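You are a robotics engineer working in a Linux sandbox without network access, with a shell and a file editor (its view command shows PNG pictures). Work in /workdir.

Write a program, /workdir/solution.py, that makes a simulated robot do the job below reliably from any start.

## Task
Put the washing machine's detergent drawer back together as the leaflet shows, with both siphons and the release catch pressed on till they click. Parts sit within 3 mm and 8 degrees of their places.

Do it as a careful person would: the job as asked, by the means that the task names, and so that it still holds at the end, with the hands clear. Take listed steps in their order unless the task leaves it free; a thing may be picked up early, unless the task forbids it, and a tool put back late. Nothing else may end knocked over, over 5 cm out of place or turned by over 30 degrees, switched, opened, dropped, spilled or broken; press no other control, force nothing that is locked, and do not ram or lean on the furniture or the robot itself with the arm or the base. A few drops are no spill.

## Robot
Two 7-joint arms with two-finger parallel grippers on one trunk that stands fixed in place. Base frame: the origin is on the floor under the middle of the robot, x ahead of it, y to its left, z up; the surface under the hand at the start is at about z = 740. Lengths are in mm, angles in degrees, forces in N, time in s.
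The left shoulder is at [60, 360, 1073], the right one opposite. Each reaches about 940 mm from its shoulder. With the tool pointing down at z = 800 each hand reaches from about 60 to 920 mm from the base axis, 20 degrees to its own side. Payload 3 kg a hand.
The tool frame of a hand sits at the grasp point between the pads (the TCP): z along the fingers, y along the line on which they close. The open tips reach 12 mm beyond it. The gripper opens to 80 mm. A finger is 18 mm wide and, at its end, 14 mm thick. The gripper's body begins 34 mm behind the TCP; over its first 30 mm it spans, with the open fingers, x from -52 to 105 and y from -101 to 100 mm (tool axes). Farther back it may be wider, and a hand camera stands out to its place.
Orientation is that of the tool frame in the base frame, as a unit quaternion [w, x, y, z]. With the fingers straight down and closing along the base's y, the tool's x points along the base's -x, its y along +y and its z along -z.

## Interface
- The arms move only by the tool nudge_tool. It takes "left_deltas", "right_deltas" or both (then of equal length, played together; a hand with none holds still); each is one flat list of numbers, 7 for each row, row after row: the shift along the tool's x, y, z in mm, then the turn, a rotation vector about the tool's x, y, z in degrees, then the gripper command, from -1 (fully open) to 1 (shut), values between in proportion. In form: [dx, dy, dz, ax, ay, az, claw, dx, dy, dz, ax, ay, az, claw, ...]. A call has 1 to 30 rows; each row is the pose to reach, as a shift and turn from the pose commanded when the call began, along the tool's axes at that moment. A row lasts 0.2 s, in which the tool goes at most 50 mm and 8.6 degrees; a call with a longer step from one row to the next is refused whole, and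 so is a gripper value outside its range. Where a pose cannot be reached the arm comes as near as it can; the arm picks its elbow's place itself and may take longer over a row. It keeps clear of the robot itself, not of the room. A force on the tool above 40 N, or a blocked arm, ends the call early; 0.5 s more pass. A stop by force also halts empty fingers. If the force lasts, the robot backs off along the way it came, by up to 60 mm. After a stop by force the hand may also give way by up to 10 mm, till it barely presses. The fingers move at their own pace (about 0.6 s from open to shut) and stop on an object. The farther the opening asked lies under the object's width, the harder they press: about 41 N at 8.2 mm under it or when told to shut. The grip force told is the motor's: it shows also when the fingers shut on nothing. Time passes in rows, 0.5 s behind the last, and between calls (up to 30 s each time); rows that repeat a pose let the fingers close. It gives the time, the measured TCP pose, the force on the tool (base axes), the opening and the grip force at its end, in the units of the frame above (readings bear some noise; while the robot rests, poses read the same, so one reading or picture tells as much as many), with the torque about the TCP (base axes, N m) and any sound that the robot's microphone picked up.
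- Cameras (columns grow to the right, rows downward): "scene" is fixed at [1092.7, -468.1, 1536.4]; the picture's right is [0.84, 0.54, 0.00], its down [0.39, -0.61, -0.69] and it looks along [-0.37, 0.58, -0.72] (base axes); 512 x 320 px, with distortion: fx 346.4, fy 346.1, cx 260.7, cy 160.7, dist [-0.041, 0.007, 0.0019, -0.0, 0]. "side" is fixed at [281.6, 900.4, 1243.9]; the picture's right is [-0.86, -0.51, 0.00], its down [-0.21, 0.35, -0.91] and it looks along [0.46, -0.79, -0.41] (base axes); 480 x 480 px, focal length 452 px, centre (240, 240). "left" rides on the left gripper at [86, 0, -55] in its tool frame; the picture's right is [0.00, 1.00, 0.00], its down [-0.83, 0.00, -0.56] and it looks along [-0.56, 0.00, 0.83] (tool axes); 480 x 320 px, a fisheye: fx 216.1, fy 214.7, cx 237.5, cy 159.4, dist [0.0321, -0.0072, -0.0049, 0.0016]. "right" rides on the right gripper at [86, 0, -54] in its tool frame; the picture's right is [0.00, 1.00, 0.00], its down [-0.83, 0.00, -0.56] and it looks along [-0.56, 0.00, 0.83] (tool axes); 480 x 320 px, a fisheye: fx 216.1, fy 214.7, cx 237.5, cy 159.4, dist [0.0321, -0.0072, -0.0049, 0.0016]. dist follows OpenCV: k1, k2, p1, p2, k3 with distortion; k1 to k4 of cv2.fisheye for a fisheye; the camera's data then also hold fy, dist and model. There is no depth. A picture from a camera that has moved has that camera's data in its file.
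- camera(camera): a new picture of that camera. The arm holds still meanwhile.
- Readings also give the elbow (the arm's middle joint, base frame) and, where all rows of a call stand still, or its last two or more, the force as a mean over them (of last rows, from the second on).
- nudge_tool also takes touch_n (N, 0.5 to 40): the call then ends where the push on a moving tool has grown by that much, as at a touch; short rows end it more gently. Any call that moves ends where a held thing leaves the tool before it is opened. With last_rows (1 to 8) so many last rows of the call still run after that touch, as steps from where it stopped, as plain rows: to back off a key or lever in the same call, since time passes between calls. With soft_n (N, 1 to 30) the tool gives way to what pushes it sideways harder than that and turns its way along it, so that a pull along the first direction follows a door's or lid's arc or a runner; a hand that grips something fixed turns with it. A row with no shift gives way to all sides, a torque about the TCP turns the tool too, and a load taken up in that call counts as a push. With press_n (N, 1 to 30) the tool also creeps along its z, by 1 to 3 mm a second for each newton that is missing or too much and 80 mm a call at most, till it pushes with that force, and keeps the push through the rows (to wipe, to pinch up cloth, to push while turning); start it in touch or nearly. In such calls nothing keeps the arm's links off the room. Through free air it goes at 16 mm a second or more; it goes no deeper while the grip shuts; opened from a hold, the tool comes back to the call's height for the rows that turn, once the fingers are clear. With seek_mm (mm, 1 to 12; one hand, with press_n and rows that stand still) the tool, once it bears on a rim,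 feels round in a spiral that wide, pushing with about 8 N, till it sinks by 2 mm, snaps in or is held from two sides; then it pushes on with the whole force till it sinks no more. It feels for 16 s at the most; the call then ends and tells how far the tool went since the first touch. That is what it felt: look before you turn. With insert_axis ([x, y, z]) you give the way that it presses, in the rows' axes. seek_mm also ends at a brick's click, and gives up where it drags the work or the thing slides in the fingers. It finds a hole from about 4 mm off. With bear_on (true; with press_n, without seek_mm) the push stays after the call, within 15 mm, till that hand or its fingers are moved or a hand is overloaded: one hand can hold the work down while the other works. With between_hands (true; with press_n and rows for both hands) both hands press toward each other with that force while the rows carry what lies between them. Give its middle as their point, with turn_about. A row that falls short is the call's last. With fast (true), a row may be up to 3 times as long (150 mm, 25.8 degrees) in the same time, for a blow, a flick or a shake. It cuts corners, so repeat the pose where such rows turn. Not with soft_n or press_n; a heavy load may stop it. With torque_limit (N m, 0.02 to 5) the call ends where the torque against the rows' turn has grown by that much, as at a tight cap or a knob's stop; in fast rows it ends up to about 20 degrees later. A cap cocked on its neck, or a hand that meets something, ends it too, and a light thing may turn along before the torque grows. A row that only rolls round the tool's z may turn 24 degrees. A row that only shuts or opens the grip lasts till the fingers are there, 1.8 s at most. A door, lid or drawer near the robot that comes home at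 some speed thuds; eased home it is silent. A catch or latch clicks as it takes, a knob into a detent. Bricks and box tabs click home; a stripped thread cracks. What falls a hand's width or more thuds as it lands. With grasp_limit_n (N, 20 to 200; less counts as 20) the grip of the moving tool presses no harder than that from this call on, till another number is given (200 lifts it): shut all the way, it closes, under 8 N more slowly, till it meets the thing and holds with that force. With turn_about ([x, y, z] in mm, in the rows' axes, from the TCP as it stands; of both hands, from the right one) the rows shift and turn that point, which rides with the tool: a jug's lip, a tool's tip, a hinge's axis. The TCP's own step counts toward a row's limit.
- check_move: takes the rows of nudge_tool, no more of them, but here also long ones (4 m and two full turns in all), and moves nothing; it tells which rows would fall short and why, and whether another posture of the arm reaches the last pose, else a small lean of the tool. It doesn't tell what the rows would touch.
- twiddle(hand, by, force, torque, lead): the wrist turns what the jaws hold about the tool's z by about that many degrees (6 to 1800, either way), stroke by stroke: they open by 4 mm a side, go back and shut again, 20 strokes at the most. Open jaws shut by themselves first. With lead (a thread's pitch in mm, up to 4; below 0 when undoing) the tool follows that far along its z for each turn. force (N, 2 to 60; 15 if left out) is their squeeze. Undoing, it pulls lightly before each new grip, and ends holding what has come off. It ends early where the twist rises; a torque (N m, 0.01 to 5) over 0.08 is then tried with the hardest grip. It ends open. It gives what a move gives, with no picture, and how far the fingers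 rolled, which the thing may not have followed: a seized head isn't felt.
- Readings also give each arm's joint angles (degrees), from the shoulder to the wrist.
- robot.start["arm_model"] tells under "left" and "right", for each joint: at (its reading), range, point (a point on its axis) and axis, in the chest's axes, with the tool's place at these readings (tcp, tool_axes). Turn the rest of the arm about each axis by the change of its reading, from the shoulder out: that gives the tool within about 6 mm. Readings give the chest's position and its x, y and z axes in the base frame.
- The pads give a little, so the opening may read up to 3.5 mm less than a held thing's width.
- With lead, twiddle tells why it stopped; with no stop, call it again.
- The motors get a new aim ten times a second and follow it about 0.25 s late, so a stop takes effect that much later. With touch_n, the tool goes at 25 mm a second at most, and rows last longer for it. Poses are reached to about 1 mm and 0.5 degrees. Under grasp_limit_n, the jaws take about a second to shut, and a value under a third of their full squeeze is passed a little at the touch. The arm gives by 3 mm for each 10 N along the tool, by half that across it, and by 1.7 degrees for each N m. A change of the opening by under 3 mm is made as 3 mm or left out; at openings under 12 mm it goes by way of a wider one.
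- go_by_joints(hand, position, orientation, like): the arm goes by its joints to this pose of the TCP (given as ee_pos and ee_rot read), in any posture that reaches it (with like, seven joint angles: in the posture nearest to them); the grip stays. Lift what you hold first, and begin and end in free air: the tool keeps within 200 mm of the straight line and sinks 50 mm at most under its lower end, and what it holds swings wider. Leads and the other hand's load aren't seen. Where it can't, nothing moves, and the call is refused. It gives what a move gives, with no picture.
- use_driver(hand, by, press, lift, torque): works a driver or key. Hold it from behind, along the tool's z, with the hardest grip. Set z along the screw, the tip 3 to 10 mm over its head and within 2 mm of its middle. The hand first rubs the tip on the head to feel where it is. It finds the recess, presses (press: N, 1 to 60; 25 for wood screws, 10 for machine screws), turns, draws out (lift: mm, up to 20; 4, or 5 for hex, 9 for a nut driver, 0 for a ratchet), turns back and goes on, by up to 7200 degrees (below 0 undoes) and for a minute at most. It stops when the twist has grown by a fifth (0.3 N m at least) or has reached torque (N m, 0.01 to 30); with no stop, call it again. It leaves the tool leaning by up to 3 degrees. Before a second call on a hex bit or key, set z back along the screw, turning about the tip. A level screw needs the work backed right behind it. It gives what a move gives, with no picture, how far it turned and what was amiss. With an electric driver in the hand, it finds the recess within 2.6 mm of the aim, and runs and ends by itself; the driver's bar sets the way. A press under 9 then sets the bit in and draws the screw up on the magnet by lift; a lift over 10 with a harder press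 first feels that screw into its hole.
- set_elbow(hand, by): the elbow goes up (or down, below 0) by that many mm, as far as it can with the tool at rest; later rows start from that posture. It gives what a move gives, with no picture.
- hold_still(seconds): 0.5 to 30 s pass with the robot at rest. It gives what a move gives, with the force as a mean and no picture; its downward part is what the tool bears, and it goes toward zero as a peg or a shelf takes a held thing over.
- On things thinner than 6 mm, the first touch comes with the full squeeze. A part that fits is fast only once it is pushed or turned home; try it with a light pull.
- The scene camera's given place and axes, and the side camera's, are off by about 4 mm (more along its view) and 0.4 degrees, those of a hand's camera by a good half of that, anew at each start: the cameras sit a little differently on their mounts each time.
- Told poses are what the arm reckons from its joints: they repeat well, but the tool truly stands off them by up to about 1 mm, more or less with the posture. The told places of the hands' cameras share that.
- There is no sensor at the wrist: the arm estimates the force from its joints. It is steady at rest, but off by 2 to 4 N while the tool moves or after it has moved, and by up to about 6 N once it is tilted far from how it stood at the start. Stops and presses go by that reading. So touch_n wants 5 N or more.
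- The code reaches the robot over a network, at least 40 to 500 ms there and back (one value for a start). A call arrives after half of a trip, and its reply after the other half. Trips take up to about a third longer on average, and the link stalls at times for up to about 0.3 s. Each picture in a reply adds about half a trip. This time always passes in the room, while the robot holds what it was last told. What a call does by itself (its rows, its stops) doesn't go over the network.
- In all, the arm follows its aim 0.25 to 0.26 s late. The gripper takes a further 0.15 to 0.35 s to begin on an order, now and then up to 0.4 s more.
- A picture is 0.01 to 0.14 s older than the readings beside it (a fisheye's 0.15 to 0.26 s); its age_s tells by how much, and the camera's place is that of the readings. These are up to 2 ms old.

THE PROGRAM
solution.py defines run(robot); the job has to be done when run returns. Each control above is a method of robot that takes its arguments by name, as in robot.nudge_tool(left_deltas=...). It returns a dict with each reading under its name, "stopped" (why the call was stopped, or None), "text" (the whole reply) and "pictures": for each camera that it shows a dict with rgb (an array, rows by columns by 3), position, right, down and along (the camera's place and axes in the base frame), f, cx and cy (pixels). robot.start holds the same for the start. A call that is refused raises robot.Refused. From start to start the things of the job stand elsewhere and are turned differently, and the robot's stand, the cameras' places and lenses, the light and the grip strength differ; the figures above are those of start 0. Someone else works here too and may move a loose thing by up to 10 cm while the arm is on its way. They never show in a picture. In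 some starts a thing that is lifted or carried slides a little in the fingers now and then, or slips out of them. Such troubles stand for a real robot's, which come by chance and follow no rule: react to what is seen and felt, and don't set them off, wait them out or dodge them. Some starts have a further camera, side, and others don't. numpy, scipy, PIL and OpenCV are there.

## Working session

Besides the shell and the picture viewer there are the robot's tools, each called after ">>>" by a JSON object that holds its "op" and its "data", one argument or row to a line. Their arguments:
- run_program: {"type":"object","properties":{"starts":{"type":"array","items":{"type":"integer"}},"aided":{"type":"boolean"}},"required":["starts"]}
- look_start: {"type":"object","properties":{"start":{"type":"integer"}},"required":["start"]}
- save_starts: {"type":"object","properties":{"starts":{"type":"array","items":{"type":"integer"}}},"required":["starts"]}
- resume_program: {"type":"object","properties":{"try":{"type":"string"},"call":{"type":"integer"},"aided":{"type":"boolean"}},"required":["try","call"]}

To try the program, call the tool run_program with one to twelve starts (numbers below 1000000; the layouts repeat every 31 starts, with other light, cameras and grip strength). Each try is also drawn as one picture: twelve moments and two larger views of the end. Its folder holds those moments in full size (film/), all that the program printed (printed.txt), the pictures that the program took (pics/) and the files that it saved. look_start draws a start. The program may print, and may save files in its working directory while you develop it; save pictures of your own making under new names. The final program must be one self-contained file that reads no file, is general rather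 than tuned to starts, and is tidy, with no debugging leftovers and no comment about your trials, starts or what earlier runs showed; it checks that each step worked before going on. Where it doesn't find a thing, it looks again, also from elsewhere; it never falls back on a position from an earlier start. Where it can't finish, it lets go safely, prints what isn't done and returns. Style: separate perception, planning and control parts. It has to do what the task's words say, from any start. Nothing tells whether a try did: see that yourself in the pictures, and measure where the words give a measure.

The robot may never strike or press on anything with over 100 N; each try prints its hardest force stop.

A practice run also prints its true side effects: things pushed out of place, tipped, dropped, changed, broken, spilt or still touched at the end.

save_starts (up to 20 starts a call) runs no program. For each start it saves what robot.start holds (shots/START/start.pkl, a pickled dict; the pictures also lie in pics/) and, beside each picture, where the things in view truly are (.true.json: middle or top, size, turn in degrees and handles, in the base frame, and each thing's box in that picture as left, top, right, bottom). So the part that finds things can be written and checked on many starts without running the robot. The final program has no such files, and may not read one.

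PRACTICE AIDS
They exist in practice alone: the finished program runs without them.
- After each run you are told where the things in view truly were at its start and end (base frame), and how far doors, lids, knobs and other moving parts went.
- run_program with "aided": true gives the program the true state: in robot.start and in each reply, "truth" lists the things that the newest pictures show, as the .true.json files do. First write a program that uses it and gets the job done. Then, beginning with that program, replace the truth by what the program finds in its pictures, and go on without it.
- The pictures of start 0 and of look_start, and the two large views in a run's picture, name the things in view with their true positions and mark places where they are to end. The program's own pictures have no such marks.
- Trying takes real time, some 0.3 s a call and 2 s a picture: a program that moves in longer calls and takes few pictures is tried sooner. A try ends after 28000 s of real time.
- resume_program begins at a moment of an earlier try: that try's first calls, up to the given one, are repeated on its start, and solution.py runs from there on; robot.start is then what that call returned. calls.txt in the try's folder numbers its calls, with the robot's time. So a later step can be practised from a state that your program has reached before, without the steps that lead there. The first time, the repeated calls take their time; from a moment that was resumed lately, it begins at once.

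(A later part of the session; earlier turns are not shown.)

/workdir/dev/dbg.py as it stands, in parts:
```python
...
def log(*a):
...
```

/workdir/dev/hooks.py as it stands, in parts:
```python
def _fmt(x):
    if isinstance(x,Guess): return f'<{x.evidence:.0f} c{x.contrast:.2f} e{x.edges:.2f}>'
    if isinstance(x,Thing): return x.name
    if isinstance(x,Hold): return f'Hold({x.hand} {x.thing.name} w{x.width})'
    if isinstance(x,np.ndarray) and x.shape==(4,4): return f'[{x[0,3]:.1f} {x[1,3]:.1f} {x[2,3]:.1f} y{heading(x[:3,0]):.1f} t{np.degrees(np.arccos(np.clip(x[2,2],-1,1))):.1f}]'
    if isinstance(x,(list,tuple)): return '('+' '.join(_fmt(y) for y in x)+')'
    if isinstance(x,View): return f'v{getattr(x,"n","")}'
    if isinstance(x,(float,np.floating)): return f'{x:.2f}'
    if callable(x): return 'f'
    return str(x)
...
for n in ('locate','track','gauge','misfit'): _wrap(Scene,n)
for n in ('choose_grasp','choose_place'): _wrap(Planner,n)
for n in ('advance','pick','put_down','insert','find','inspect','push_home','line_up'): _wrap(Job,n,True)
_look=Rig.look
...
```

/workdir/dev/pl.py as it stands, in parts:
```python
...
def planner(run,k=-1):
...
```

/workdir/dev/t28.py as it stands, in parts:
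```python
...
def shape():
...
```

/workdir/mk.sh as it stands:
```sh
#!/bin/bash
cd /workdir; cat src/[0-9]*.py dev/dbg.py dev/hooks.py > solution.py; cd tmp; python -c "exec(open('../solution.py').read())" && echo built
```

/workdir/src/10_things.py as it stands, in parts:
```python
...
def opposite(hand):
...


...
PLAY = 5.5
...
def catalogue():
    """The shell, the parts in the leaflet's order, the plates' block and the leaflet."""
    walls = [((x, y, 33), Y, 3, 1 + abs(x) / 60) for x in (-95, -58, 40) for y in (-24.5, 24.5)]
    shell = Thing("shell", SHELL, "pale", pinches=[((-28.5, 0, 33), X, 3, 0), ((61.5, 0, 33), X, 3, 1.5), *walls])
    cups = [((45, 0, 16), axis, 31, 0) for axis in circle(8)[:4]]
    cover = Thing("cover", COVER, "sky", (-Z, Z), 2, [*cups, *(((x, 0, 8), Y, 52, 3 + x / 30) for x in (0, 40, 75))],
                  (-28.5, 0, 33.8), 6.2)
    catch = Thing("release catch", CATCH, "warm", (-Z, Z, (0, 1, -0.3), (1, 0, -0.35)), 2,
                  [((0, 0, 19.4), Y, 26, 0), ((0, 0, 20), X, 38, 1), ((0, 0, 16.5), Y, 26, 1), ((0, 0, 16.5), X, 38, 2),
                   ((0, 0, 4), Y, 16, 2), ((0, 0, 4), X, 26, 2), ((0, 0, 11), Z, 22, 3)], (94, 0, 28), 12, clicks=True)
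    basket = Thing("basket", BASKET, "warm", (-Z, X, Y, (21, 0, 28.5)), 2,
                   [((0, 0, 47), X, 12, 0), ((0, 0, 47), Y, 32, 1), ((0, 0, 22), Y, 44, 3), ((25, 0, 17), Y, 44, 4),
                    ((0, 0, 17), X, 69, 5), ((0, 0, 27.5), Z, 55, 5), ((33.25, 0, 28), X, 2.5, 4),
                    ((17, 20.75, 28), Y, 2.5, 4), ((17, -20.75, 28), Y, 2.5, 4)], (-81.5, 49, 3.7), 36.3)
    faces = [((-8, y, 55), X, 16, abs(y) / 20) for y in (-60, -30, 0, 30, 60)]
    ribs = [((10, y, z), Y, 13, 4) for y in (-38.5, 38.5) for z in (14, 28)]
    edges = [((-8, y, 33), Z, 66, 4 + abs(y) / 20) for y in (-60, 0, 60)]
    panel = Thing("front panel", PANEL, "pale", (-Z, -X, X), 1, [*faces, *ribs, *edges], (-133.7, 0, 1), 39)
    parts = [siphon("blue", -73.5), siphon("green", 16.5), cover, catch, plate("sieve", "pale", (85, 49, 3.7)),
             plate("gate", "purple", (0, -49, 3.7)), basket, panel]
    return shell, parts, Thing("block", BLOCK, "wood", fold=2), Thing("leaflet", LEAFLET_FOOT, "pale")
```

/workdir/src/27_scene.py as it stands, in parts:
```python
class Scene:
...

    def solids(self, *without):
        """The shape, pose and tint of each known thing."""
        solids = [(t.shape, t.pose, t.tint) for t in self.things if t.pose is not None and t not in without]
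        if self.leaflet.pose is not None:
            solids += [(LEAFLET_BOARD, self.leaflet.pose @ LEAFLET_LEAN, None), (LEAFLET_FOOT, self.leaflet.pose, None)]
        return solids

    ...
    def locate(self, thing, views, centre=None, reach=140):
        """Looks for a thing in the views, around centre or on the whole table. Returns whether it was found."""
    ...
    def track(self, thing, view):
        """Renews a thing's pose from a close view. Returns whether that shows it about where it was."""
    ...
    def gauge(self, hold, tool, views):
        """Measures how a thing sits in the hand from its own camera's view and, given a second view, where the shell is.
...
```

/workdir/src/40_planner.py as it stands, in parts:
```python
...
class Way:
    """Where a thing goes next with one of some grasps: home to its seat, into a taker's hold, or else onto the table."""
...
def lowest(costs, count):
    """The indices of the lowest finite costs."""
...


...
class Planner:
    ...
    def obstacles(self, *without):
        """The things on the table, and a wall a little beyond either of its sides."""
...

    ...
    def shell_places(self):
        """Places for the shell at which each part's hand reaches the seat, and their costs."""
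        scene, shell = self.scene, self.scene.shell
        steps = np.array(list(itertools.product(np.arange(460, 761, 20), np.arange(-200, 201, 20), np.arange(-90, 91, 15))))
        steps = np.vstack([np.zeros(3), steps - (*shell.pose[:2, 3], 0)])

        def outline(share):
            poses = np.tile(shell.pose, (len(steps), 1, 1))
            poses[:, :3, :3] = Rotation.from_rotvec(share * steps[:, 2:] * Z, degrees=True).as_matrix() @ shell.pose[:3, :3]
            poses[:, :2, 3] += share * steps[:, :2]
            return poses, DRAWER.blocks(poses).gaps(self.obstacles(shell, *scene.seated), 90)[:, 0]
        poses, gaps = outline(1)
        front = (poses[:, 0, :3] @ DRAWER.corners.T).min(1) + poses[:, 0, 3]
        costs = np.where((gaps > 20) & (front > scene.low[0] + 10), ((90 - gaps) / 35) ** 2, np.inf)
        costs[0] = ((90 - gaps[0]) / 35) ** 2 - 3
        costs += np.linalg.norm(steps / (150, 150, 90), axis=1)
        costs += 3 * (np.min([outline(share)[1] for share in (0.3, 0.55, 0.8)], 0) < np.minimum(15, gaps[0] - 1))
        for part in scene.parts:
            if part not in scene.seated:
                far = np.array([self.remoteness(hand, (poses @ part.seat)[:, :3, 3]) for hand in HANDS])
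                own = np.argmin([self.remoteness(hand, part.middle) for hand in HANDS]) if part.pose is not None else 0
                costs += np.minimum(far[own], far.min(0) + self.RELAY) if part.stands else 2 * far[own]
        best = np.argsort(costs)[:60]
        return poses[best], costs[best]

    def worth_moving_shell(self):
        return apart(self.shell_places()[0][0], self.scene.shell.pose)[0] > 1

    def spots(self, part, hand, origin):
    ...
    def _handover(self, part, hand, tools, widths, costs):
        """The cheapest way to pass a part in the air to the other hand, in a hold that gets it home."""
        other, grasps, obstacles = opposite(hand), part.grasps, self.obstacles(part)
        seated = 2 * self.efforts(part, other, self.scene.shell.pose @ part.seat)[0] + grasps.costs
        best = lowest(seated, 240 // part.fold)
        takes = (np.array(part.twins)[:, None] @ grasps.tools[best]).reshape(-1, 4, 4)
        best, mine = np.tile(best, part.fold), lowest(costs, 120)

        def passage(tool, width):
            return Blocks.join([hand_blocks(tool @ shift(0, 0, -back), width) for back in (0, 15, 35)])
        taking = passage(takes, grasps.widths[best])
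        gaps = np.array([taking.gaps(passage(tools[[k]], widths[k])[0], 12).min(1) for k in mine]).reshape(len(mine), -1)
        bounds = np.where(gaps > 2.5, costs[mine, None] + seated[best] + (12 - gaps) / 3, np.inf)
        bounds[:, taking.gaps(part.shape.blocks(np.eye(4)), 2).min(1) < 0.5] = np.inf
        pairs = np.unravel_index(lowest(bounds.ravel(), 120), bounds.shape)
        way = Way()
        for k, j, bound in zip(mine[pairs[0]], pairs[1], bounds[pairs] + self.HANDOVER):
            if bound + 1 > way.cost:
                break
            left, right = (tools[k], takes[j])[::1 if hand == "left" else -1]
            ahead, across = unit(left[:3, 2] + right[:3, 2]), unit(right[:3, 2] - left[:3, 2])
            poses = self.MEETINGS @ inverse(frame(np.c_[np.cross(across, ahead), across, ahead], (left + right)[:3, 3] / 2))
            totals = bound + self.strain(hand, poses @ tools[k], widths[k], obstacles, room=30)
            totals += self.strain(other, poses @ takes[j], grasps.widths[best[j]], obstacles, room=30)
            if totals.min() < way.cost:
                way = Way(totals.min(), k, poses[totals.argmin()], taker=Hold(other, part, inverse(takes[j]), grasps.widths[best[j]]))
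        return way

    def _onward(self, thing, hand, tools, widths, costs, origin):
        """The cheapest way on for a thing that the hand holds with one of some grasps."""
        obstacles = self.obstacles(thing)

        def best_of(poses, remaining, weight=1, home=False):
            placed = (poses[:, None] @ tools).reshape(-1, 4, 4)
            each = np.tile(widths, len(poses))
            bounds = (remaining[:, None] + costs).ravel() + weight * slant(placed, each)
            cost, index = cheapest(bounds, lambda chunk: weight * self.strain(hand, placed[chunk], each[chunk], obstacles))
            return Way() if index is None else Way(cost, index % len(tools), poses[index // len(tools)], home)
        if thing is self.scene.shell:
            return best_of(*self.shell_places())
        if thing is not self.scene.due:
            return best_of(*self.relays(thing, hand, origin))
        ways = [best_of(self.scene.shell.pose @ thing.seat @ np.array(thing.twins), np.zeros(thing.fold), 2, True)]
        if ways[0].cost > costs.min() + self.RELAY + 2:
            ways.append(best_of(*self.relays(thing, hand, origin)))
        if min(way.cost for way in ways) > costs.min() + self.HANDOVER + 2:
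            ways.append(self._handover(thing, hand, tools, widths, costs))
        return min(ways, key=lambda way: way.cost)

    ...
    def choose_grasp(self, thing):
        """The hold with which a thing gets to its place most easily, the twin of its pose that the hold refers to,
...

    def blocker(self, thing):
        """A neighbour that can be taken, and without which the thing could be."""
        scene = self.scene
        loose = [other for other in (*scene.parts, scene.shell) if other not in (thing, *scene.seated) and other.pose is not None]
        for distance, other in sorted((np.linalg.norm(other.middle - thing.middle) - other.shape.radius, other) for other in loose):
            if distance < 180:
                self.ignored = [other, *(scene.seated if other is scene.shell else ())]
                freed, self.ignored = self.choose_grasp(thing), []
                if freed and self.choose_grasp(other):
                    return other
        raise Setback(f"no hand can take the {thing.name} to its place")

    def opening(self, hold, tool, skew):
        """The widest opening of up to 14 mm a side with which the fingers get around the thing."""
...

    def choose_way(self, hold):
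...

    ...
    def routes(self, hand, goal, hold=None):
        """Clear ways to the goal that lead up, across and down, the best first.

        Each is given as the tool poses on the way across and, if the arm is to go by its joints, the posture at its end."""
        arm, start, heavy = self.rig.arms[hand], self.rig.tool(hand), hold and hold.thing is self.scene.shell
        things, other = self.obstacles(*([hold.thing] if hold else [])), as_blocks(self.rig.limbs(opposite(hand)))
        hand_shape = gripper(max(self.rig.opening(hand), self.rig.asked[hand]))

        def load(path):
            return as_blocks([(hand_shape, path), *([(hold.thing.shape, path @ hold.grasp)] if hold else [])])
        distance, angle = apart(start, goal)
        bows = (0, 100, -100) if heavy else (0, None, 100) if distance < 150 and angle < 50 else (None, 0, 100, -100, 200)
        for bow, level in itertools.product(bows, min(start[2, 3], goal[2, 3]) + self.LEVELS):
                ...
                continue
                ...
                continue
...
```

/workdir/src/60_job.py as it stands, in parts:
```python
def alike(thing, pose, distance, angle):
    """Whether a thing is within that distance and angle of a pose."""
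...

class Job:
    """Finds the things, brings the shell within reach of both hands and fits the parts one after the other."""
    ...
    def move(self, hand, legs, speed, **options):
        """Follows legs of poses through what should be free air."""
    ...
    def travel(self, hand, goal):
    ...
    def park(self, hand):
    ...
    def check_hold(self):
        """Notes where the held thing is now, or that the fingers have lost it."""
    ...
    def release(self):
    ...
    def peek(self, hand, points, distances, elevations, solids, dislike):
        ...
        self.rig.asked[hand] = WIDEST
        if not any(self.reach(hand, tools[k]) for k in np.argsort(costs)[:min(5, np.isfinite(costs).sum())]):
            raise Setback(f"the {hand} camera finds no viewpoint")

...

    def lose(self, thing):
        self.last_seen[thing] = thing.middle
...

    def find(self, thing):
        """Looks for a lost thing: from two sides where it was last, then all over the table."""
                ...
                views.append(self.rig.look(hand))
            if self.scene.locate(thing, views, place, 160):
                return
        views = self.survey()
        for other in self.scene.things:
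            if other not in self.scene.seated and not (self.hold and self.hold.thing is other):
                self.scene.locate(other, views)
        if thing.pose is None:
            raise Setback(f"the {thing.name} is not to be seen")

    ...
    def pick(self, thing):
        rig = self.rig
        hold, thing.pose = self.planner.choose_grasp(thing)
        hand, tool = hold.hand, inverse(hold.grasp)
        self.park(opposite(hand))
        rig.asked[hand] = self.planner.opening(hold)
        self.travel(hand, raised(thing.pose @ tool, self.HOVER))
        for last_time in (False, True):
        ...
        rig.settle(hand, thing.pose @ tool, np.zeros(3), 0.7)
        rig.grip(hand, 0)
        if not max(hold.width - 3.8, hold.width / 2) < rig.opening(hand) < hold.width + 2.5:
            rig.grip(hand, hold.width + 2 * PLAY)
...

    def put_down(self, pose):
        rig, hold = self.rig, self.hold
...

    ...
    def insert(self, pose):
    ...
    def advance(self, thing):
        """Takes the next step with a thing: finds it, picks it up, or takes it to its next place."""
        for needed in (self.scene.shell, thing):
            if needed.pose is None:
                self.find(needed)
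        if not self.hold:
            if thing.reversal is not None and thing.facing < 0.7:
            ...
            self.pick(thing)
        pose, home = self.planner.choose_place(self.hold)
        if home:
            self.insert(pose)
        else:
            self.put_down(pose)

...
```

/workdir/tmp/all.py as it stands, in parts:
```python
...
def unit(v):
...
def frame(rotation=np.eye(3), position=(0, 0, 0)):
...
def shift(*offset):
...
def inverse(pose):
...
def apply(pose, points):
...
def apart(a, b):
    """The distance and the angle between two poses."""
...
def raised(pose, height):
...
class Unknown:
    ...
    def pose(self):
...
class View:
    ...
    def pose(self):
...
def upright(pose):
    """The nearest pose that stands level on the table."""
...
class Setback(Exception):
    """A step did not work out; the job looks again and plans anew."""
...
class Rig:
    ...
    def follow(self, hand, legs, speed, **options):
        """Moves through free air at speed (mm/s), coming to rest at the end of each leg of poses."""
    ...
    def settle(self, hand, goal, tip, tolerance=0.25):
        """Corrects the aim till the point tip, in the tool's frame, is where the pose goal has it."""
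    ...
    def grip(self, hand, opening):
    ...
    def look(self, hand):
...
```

```bash
cd /workdir && python - <<'E'
p='src/10_things.py'; s=open(p).read()
s=s.replace('''for y in (-24.5, 24.5)]
''','''for y in (-24.5, 24.5)]
    walls += [((x, y, 33), Y, 3, 8) for x in (-22, 30) for y in (-73.5, 73.5)]
''')
open(p,'w').write(s)
p='src/40_planner.py'; s=open(p).read()
s=s.replace('''            ahead, across = unit(left[:3, 2] + right[:3, 2]), unit(right[:3, 2] - left[:3, 2])
            poses = self.MEETINGS @ inverse(frame(np.c_[np.cross(across, ahead), across, ahead], (left + right)[:3, 3] / 2))''',
'''            across = unit(right[:3, 2] - left[:3, 2])
            side = unit(np.cross(across, left[:3, 2] + right[:3, 2] + 0.01 * left[:3, 0]))
            poses = self.MEETINGS @ inverse(frame(np.c_[side, across, np.cross(side, across)], (left + right)[:3, 3] / 2))''')
s=s.replace('''        """Places for the shell at which each part's hand reaches the seat, and their costs."""
        scene, shell = self.scene, self.scene.shell''','''        """Places for the shell at which each part's hand reaches the seat, and their costs; the first is where it is."""
        scene, shell, here = self.scene, self.scene.shell, upright(self.scene.shell.pose)''')
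s=s.replace("steps - (*shell.pose[:2, 3], 0)","steps - (*here[:2, 3], 0)").replace("np.tile(shell.pose, (len(steps), 1, 1))","np.tile(here, (len(steps), 1, 1))").replace(".as_matrix() @ shell.pose[:3, :3]",".as_matrix() @ here[:3, :3]")
s=s.replace('''        best = np.argsort(costs)[:60]
        return poses[best], costs[best]

    def worth_moving_shell(self):
        return apart(self.shell_places()[0][0], self.scene.shell.pose)[0] > 1
''','''        best = np.r_[0, 1 + np.argsort(costs[1:])[:60]]
        return poses[best], costs[best]

    def worth_moving_shell(self):
        return self.shell_places()[1].argmin() > 0
''')
s=s.replace('''        obstacles = self.obstacles(thing)

        def best_of''','''        obstacles = self.obstacles(*self.scene.load(thing))

        def best_of''')
s=s.replace('''            return best_of(*self.shell_places())''','''            poses, remaining = self.shell_places()
            return best_of(poses[1:], remaining[1:])''')
s=s.replace('''            if distance < 180:
                self.ignored = [other, *(scene.seated if other is scene.shell else ())]''','''            if distance < 180 and not scene.rests_on(thing, other):
                self.ignored = scene.load(other)''')
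s=s.replace("sorted((np.linalg.norm(other.middle - thing.middle) - other.shape.radius, other) for other in loose):\n            if distance < 180 and",
 "sorted(loose, key=lambda other: (other is scene.shell, np.linalg.norm(other.middle - thing.middle))):\n            if np.linalg.norm(other.middle - thing.middle) < other.shape.radius + 180 and").replace("for distance, other in sorted(loose","for other in sorted(loose")
s=s.replace("self.obstacles(*([hold.thing] if hold else []))","self.obstacles(*(self.scene.load(hold.thing) if hold else []))")
open(p,'w').write(s)
p='src/27_scene.py'; s=open(p).read()
s=s.replace('''    def solids(self, *without):''','''    def load(self, thing):
        """The thing and what goes along with it."""
        return [thing, *(self.seated if thing is self.shell else ())]

    @staticmethod
    def rests_on(thing, other):
        """Whether a thing's middle is over or within the other."""
        offset = apply(inverse(other.pose), thing.middle) - other.shape.middle
        return np.all(np.abs(offset[:2]) < other.shape.size[:2] / 2)

    def solids(self, *without):''')
open(p,'w').write(s)

p='src/60_job.py'; s=open(p).read()
s=s.replace('''        hold, thing.pose = self.planner.choose_grasp(thing)
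        hand, tool = hold.hand, inverse(hold.grasp)
        self.park(opposite(hand))
        rig.asked[hand] = self.planner.opening(hold)
''','''        choice = self.planner.choose_grasp(thing)
        if choice is None:
            return self.pick(self.planner.blocker(thing))
        hold, thing.pose, skew = choice
        hand, tool = hold.hand, inverse(hold.grasp) @ skew
        self.park(opposite(hand))
        rig.asked[hand] = self.planner.opening(hold, thing.pose @ tool, skew)
''')
a=s.index("        rig.grip(hand, 0)\n"); b=s.index("    def put_down(")
s=s[:a]+'''        if not self.take(hold, skew):
            self.lose(thing)
            raise Setback(f"the fingers missed the {thing.name}")

    def take(self, hold, skew=np.eye(4)):
        """Shuts the fingers on a thing. Returns whether they hold it as planned; if not, they open again."""
        rig, before = self.rig, self.rig.asked[hold.hand]
        rig.grip(hold.hand, 0)
        if not max(hold.width - 3.8, hold.width / 2) < rig.opening(hold.hand) < hold.width + 2.5:
            rig.grip(hold.hand, before)
            return False
        between_pads = inverse(hold.grasp)[:3, 3]
        hold.grasp = frame(skew[:3, :3]) @ inverse(rig.tool(hold.hand)) @ hold.thing.pose
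        hold.grasp[1, 3] -= apply(hold.grasp, between_pads)[1]
        self.hold = hold
        return True

    def hand_over(self, pose, taker):
        rig, giver, part = self.rig, self.hold, taker.thing
        tool, back = inverse(taker.grasp), shift(0, 0, -70)
        self.park(taker.hand)
        self.travel(giver.hand, pose @ inverse(giver.grasp))
        self.scene.gauge(giver, rig.tool(giver.hand), [rig.look(giver.hand)])
        if not alike(part, pose, 12, 12):
            raise Setback(f"the {part.name} has slid in the fingers")
        rig.asked[taker.hand] = taker.width + 2 * PLAY
        self.travel(taker.hand, part.pose @ tool @ back)
        self.move(taker.hand, [[part.pose @ tool @ shift(0, 0, -25)]], 60)
        try:
            self.move(taker.hand, [[part.pose @ tool]], 25, touch_n=12)
            rig.settle(taker.hand, part.pose @ tool, np.zeros(3), 0.7)
            if self.take(taker):
                rig.grip(giver.hand, giver.width + 2 * PLAY - 2)
        finally:
            idle = giver.hand if self.hold is taker else taker.hand
            rig.follow(idle, [[rig.aims[idle] @ back], [rig.aims[idle] @ back @ back]], 60)
        self.check_hold()

'''+s[b:]
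s=s.replace('''        pose, home = self.planner.choose_place(self.hold)
        if home:
            self.insert(pose)
        else:
            self.put_down(pose)''','''        way = self.planner.choose_way(self.hold)
        if way.taker:
            self.hand_over(way.pose, way.taker)
        elif way.home:
            self.insert(way.pose)
        else:
            self.put_down(way.pose)''')
s=s.replace('''        for needed in (self.scene.shell, thing):
            if needed.pose is None:
                self.find(needed)
''','''        for other in self.scene.things:
            if other.pose is None and other not in self.scene.seated and (other in (self.scene.shell, thing) or other in self.last_seen):
                self.find(other)
''')
s=s.replace('''            if self.scene.locate(thing, views, place, 160):
                return
''','''            for other in self.loose(thing):
                near = other.pose is not None and np.linalg.norm(other.middle - place) < other.shape.radius + 80
                if near and not any(self.scene.track(other, view) for view in views):
                    self.lose(other)
            if self.scene.locate(thing, views, place, 160):
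                return
''')
s=s.replace('''        for other in self.scene.things:
            if other not in self.scene.seated and not (self.hold and self.hold.thing is other):
                self.scene.locate(other, views)
''','''        for other in self.loose():
            self.scene.locate(other, views)
''')
s=s.replace('''    def lose(self, thing):''','''    def loose(self, *without):
        """The things that are neither seated nor held."""
        return [t for t in self.scene.things if t not in (*without, *self.scene.seated, self.hold and self.hold.thing)]

    def lose(self, thing):''')
s=s.replace("for k in np.argsort(costs)[:min(5, np.isfinite(costs).sum())])","for k in lowest(costs, 5))")
open(p,'w').write(s)

p='dev/hooks.py'; s=open(p).read()
s=s.replace("('choose_grasp','choose_place')","('choose_grasp','choose_way','blocker')").replace("'push_home','line_up')","'push_home','line_up','hand_over')")
s=s.replace("    if isinstance(x,Thing): return x.name\n","    if isinstance(x,Thing): return x.name\n    if isinstance(x,Way): return f'Way({x.cost:.1f} {_fmt(x.pose)} {x.home} {_fmt(x.taker)})'\n")
open(p,'w').write(s)
open('dev/drop.py','w').write('''
# ---- drops for testing the recovery ----
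_reach=Job.reach; _DROPPED=set(); _RNG=None
def _reach2(self,hand,goal):
    global _RNG
    rig,hold=self.rig,self.hold
    if _RNG is None: _RNG=np.random.default_rng(int(abs(rig.robot.start['pictures']['left']['rgb'].astype(int).sum()))+SEED)
    if hold and hold.hand==hand and hold.thing.name not in _DROPPED and hold.thing.name in DROP:
        _DROPPED.add(hold.thing.name)
        r=next(self.planner.routes(hand,goal,hold),None)
        if r:
            path=r[0]; u=_RNG.random(); k=0 if u<0.4 else int(len(path)*(u-0.4)/0.6*(1 if u>0.8 else 0.5))
            if k==0: self.move(hand,[[raised(rig.tool(hand),_RNG.uniform(50,100))]],160)
            else: self.move(hand,[path[:1],path[1:k+1]],160)
            log('## DROP',hold.thing.name,_fmt(hold.thing.pose))
            rig.asked[hand]=hold.width+6
            rig.follow(hand,[[shift(*_RNG.normal(0,25,2),10)@rig.aims[hand]]],50)
            rig.grip(hand,hold.width+30); rig.grip(hand,0); self.check_hold()
    return _reach(self,hand,goal)
Job.reach=_reach2
_persist=Job.persist
def _persist2(self,thing,done):
    if not _persist(self,thing,done) and thing is not self.scene.shell:
        log('## GAVE UP',thing.name); print('GAVE UP',thing.name)
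        if self.hold: self.release()
        self.scene.parts.remove(thing); self.scene.parts.insert(0,self.scene.shell); self.scene.parts=[p for p in self.scene.parts if p is not self.scene.shell]; self.last_seen.pop(thing,0)
    return True
Job.persist=_persist2; Job.ATTEMPTS=9
''')
open('mk.sh','w').write('''#!/bin/bash
cd /workdir; cat src/[0-9]*.py dev/dbg.py dev/hooks.py > solution.py
if [ -n "$1" ]; then echo "DROP='$1'; SEED=${2:-0}" >> solution.py; cat dev/drop.py >> solution.py; fi
cd tmp; python -c "exec(open('../solution.py').read())" && echo built
''')
E
./mk.sh "blue siphon,green siphon,cover,release catch,sieve,gate,basket,front panel"; sed -n '/def find/,/def confirm/p' src/60_job.py
```

```text
built
    def find(self, thing):
        """Looks for a lost thing: from two sides where it was last, then all over the table."""
        if thing in self.last_seen:
            place, views = np.r_[self.last_seen.pop(thing)[:2], TABLE + 20], []
            hand = self.free_hand(place)
            for _ in range(2):
                self.peek(hand, place + 60 * circle(6), (280, 340), (56, 70), self.scene.solids(),
                          lambda eyes: sum(-np.linalg.norm(eyes - view.eye, axis=1).clip(0, 250) / 50 for view in views))
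                views.append(self.rig.look(hand))
            for other in self.loose(thing):
                near = other.pose is not None and np.linalg.norm(other.middle - place) < other.shape.radius + 80
                if near and not any(self.scene.track(other, view) for view in views):
                    self.lose(other)
            if self.scene.locate(thing, views, place, 160):
                return
        views = self.survey()
        for other in self.loose():
            self.scene.locate(other, views)
        if thing.pose is None:
            raise Setback(f"the {thing.name} is not to be seen")

    def confirm(self, thing, view):
```

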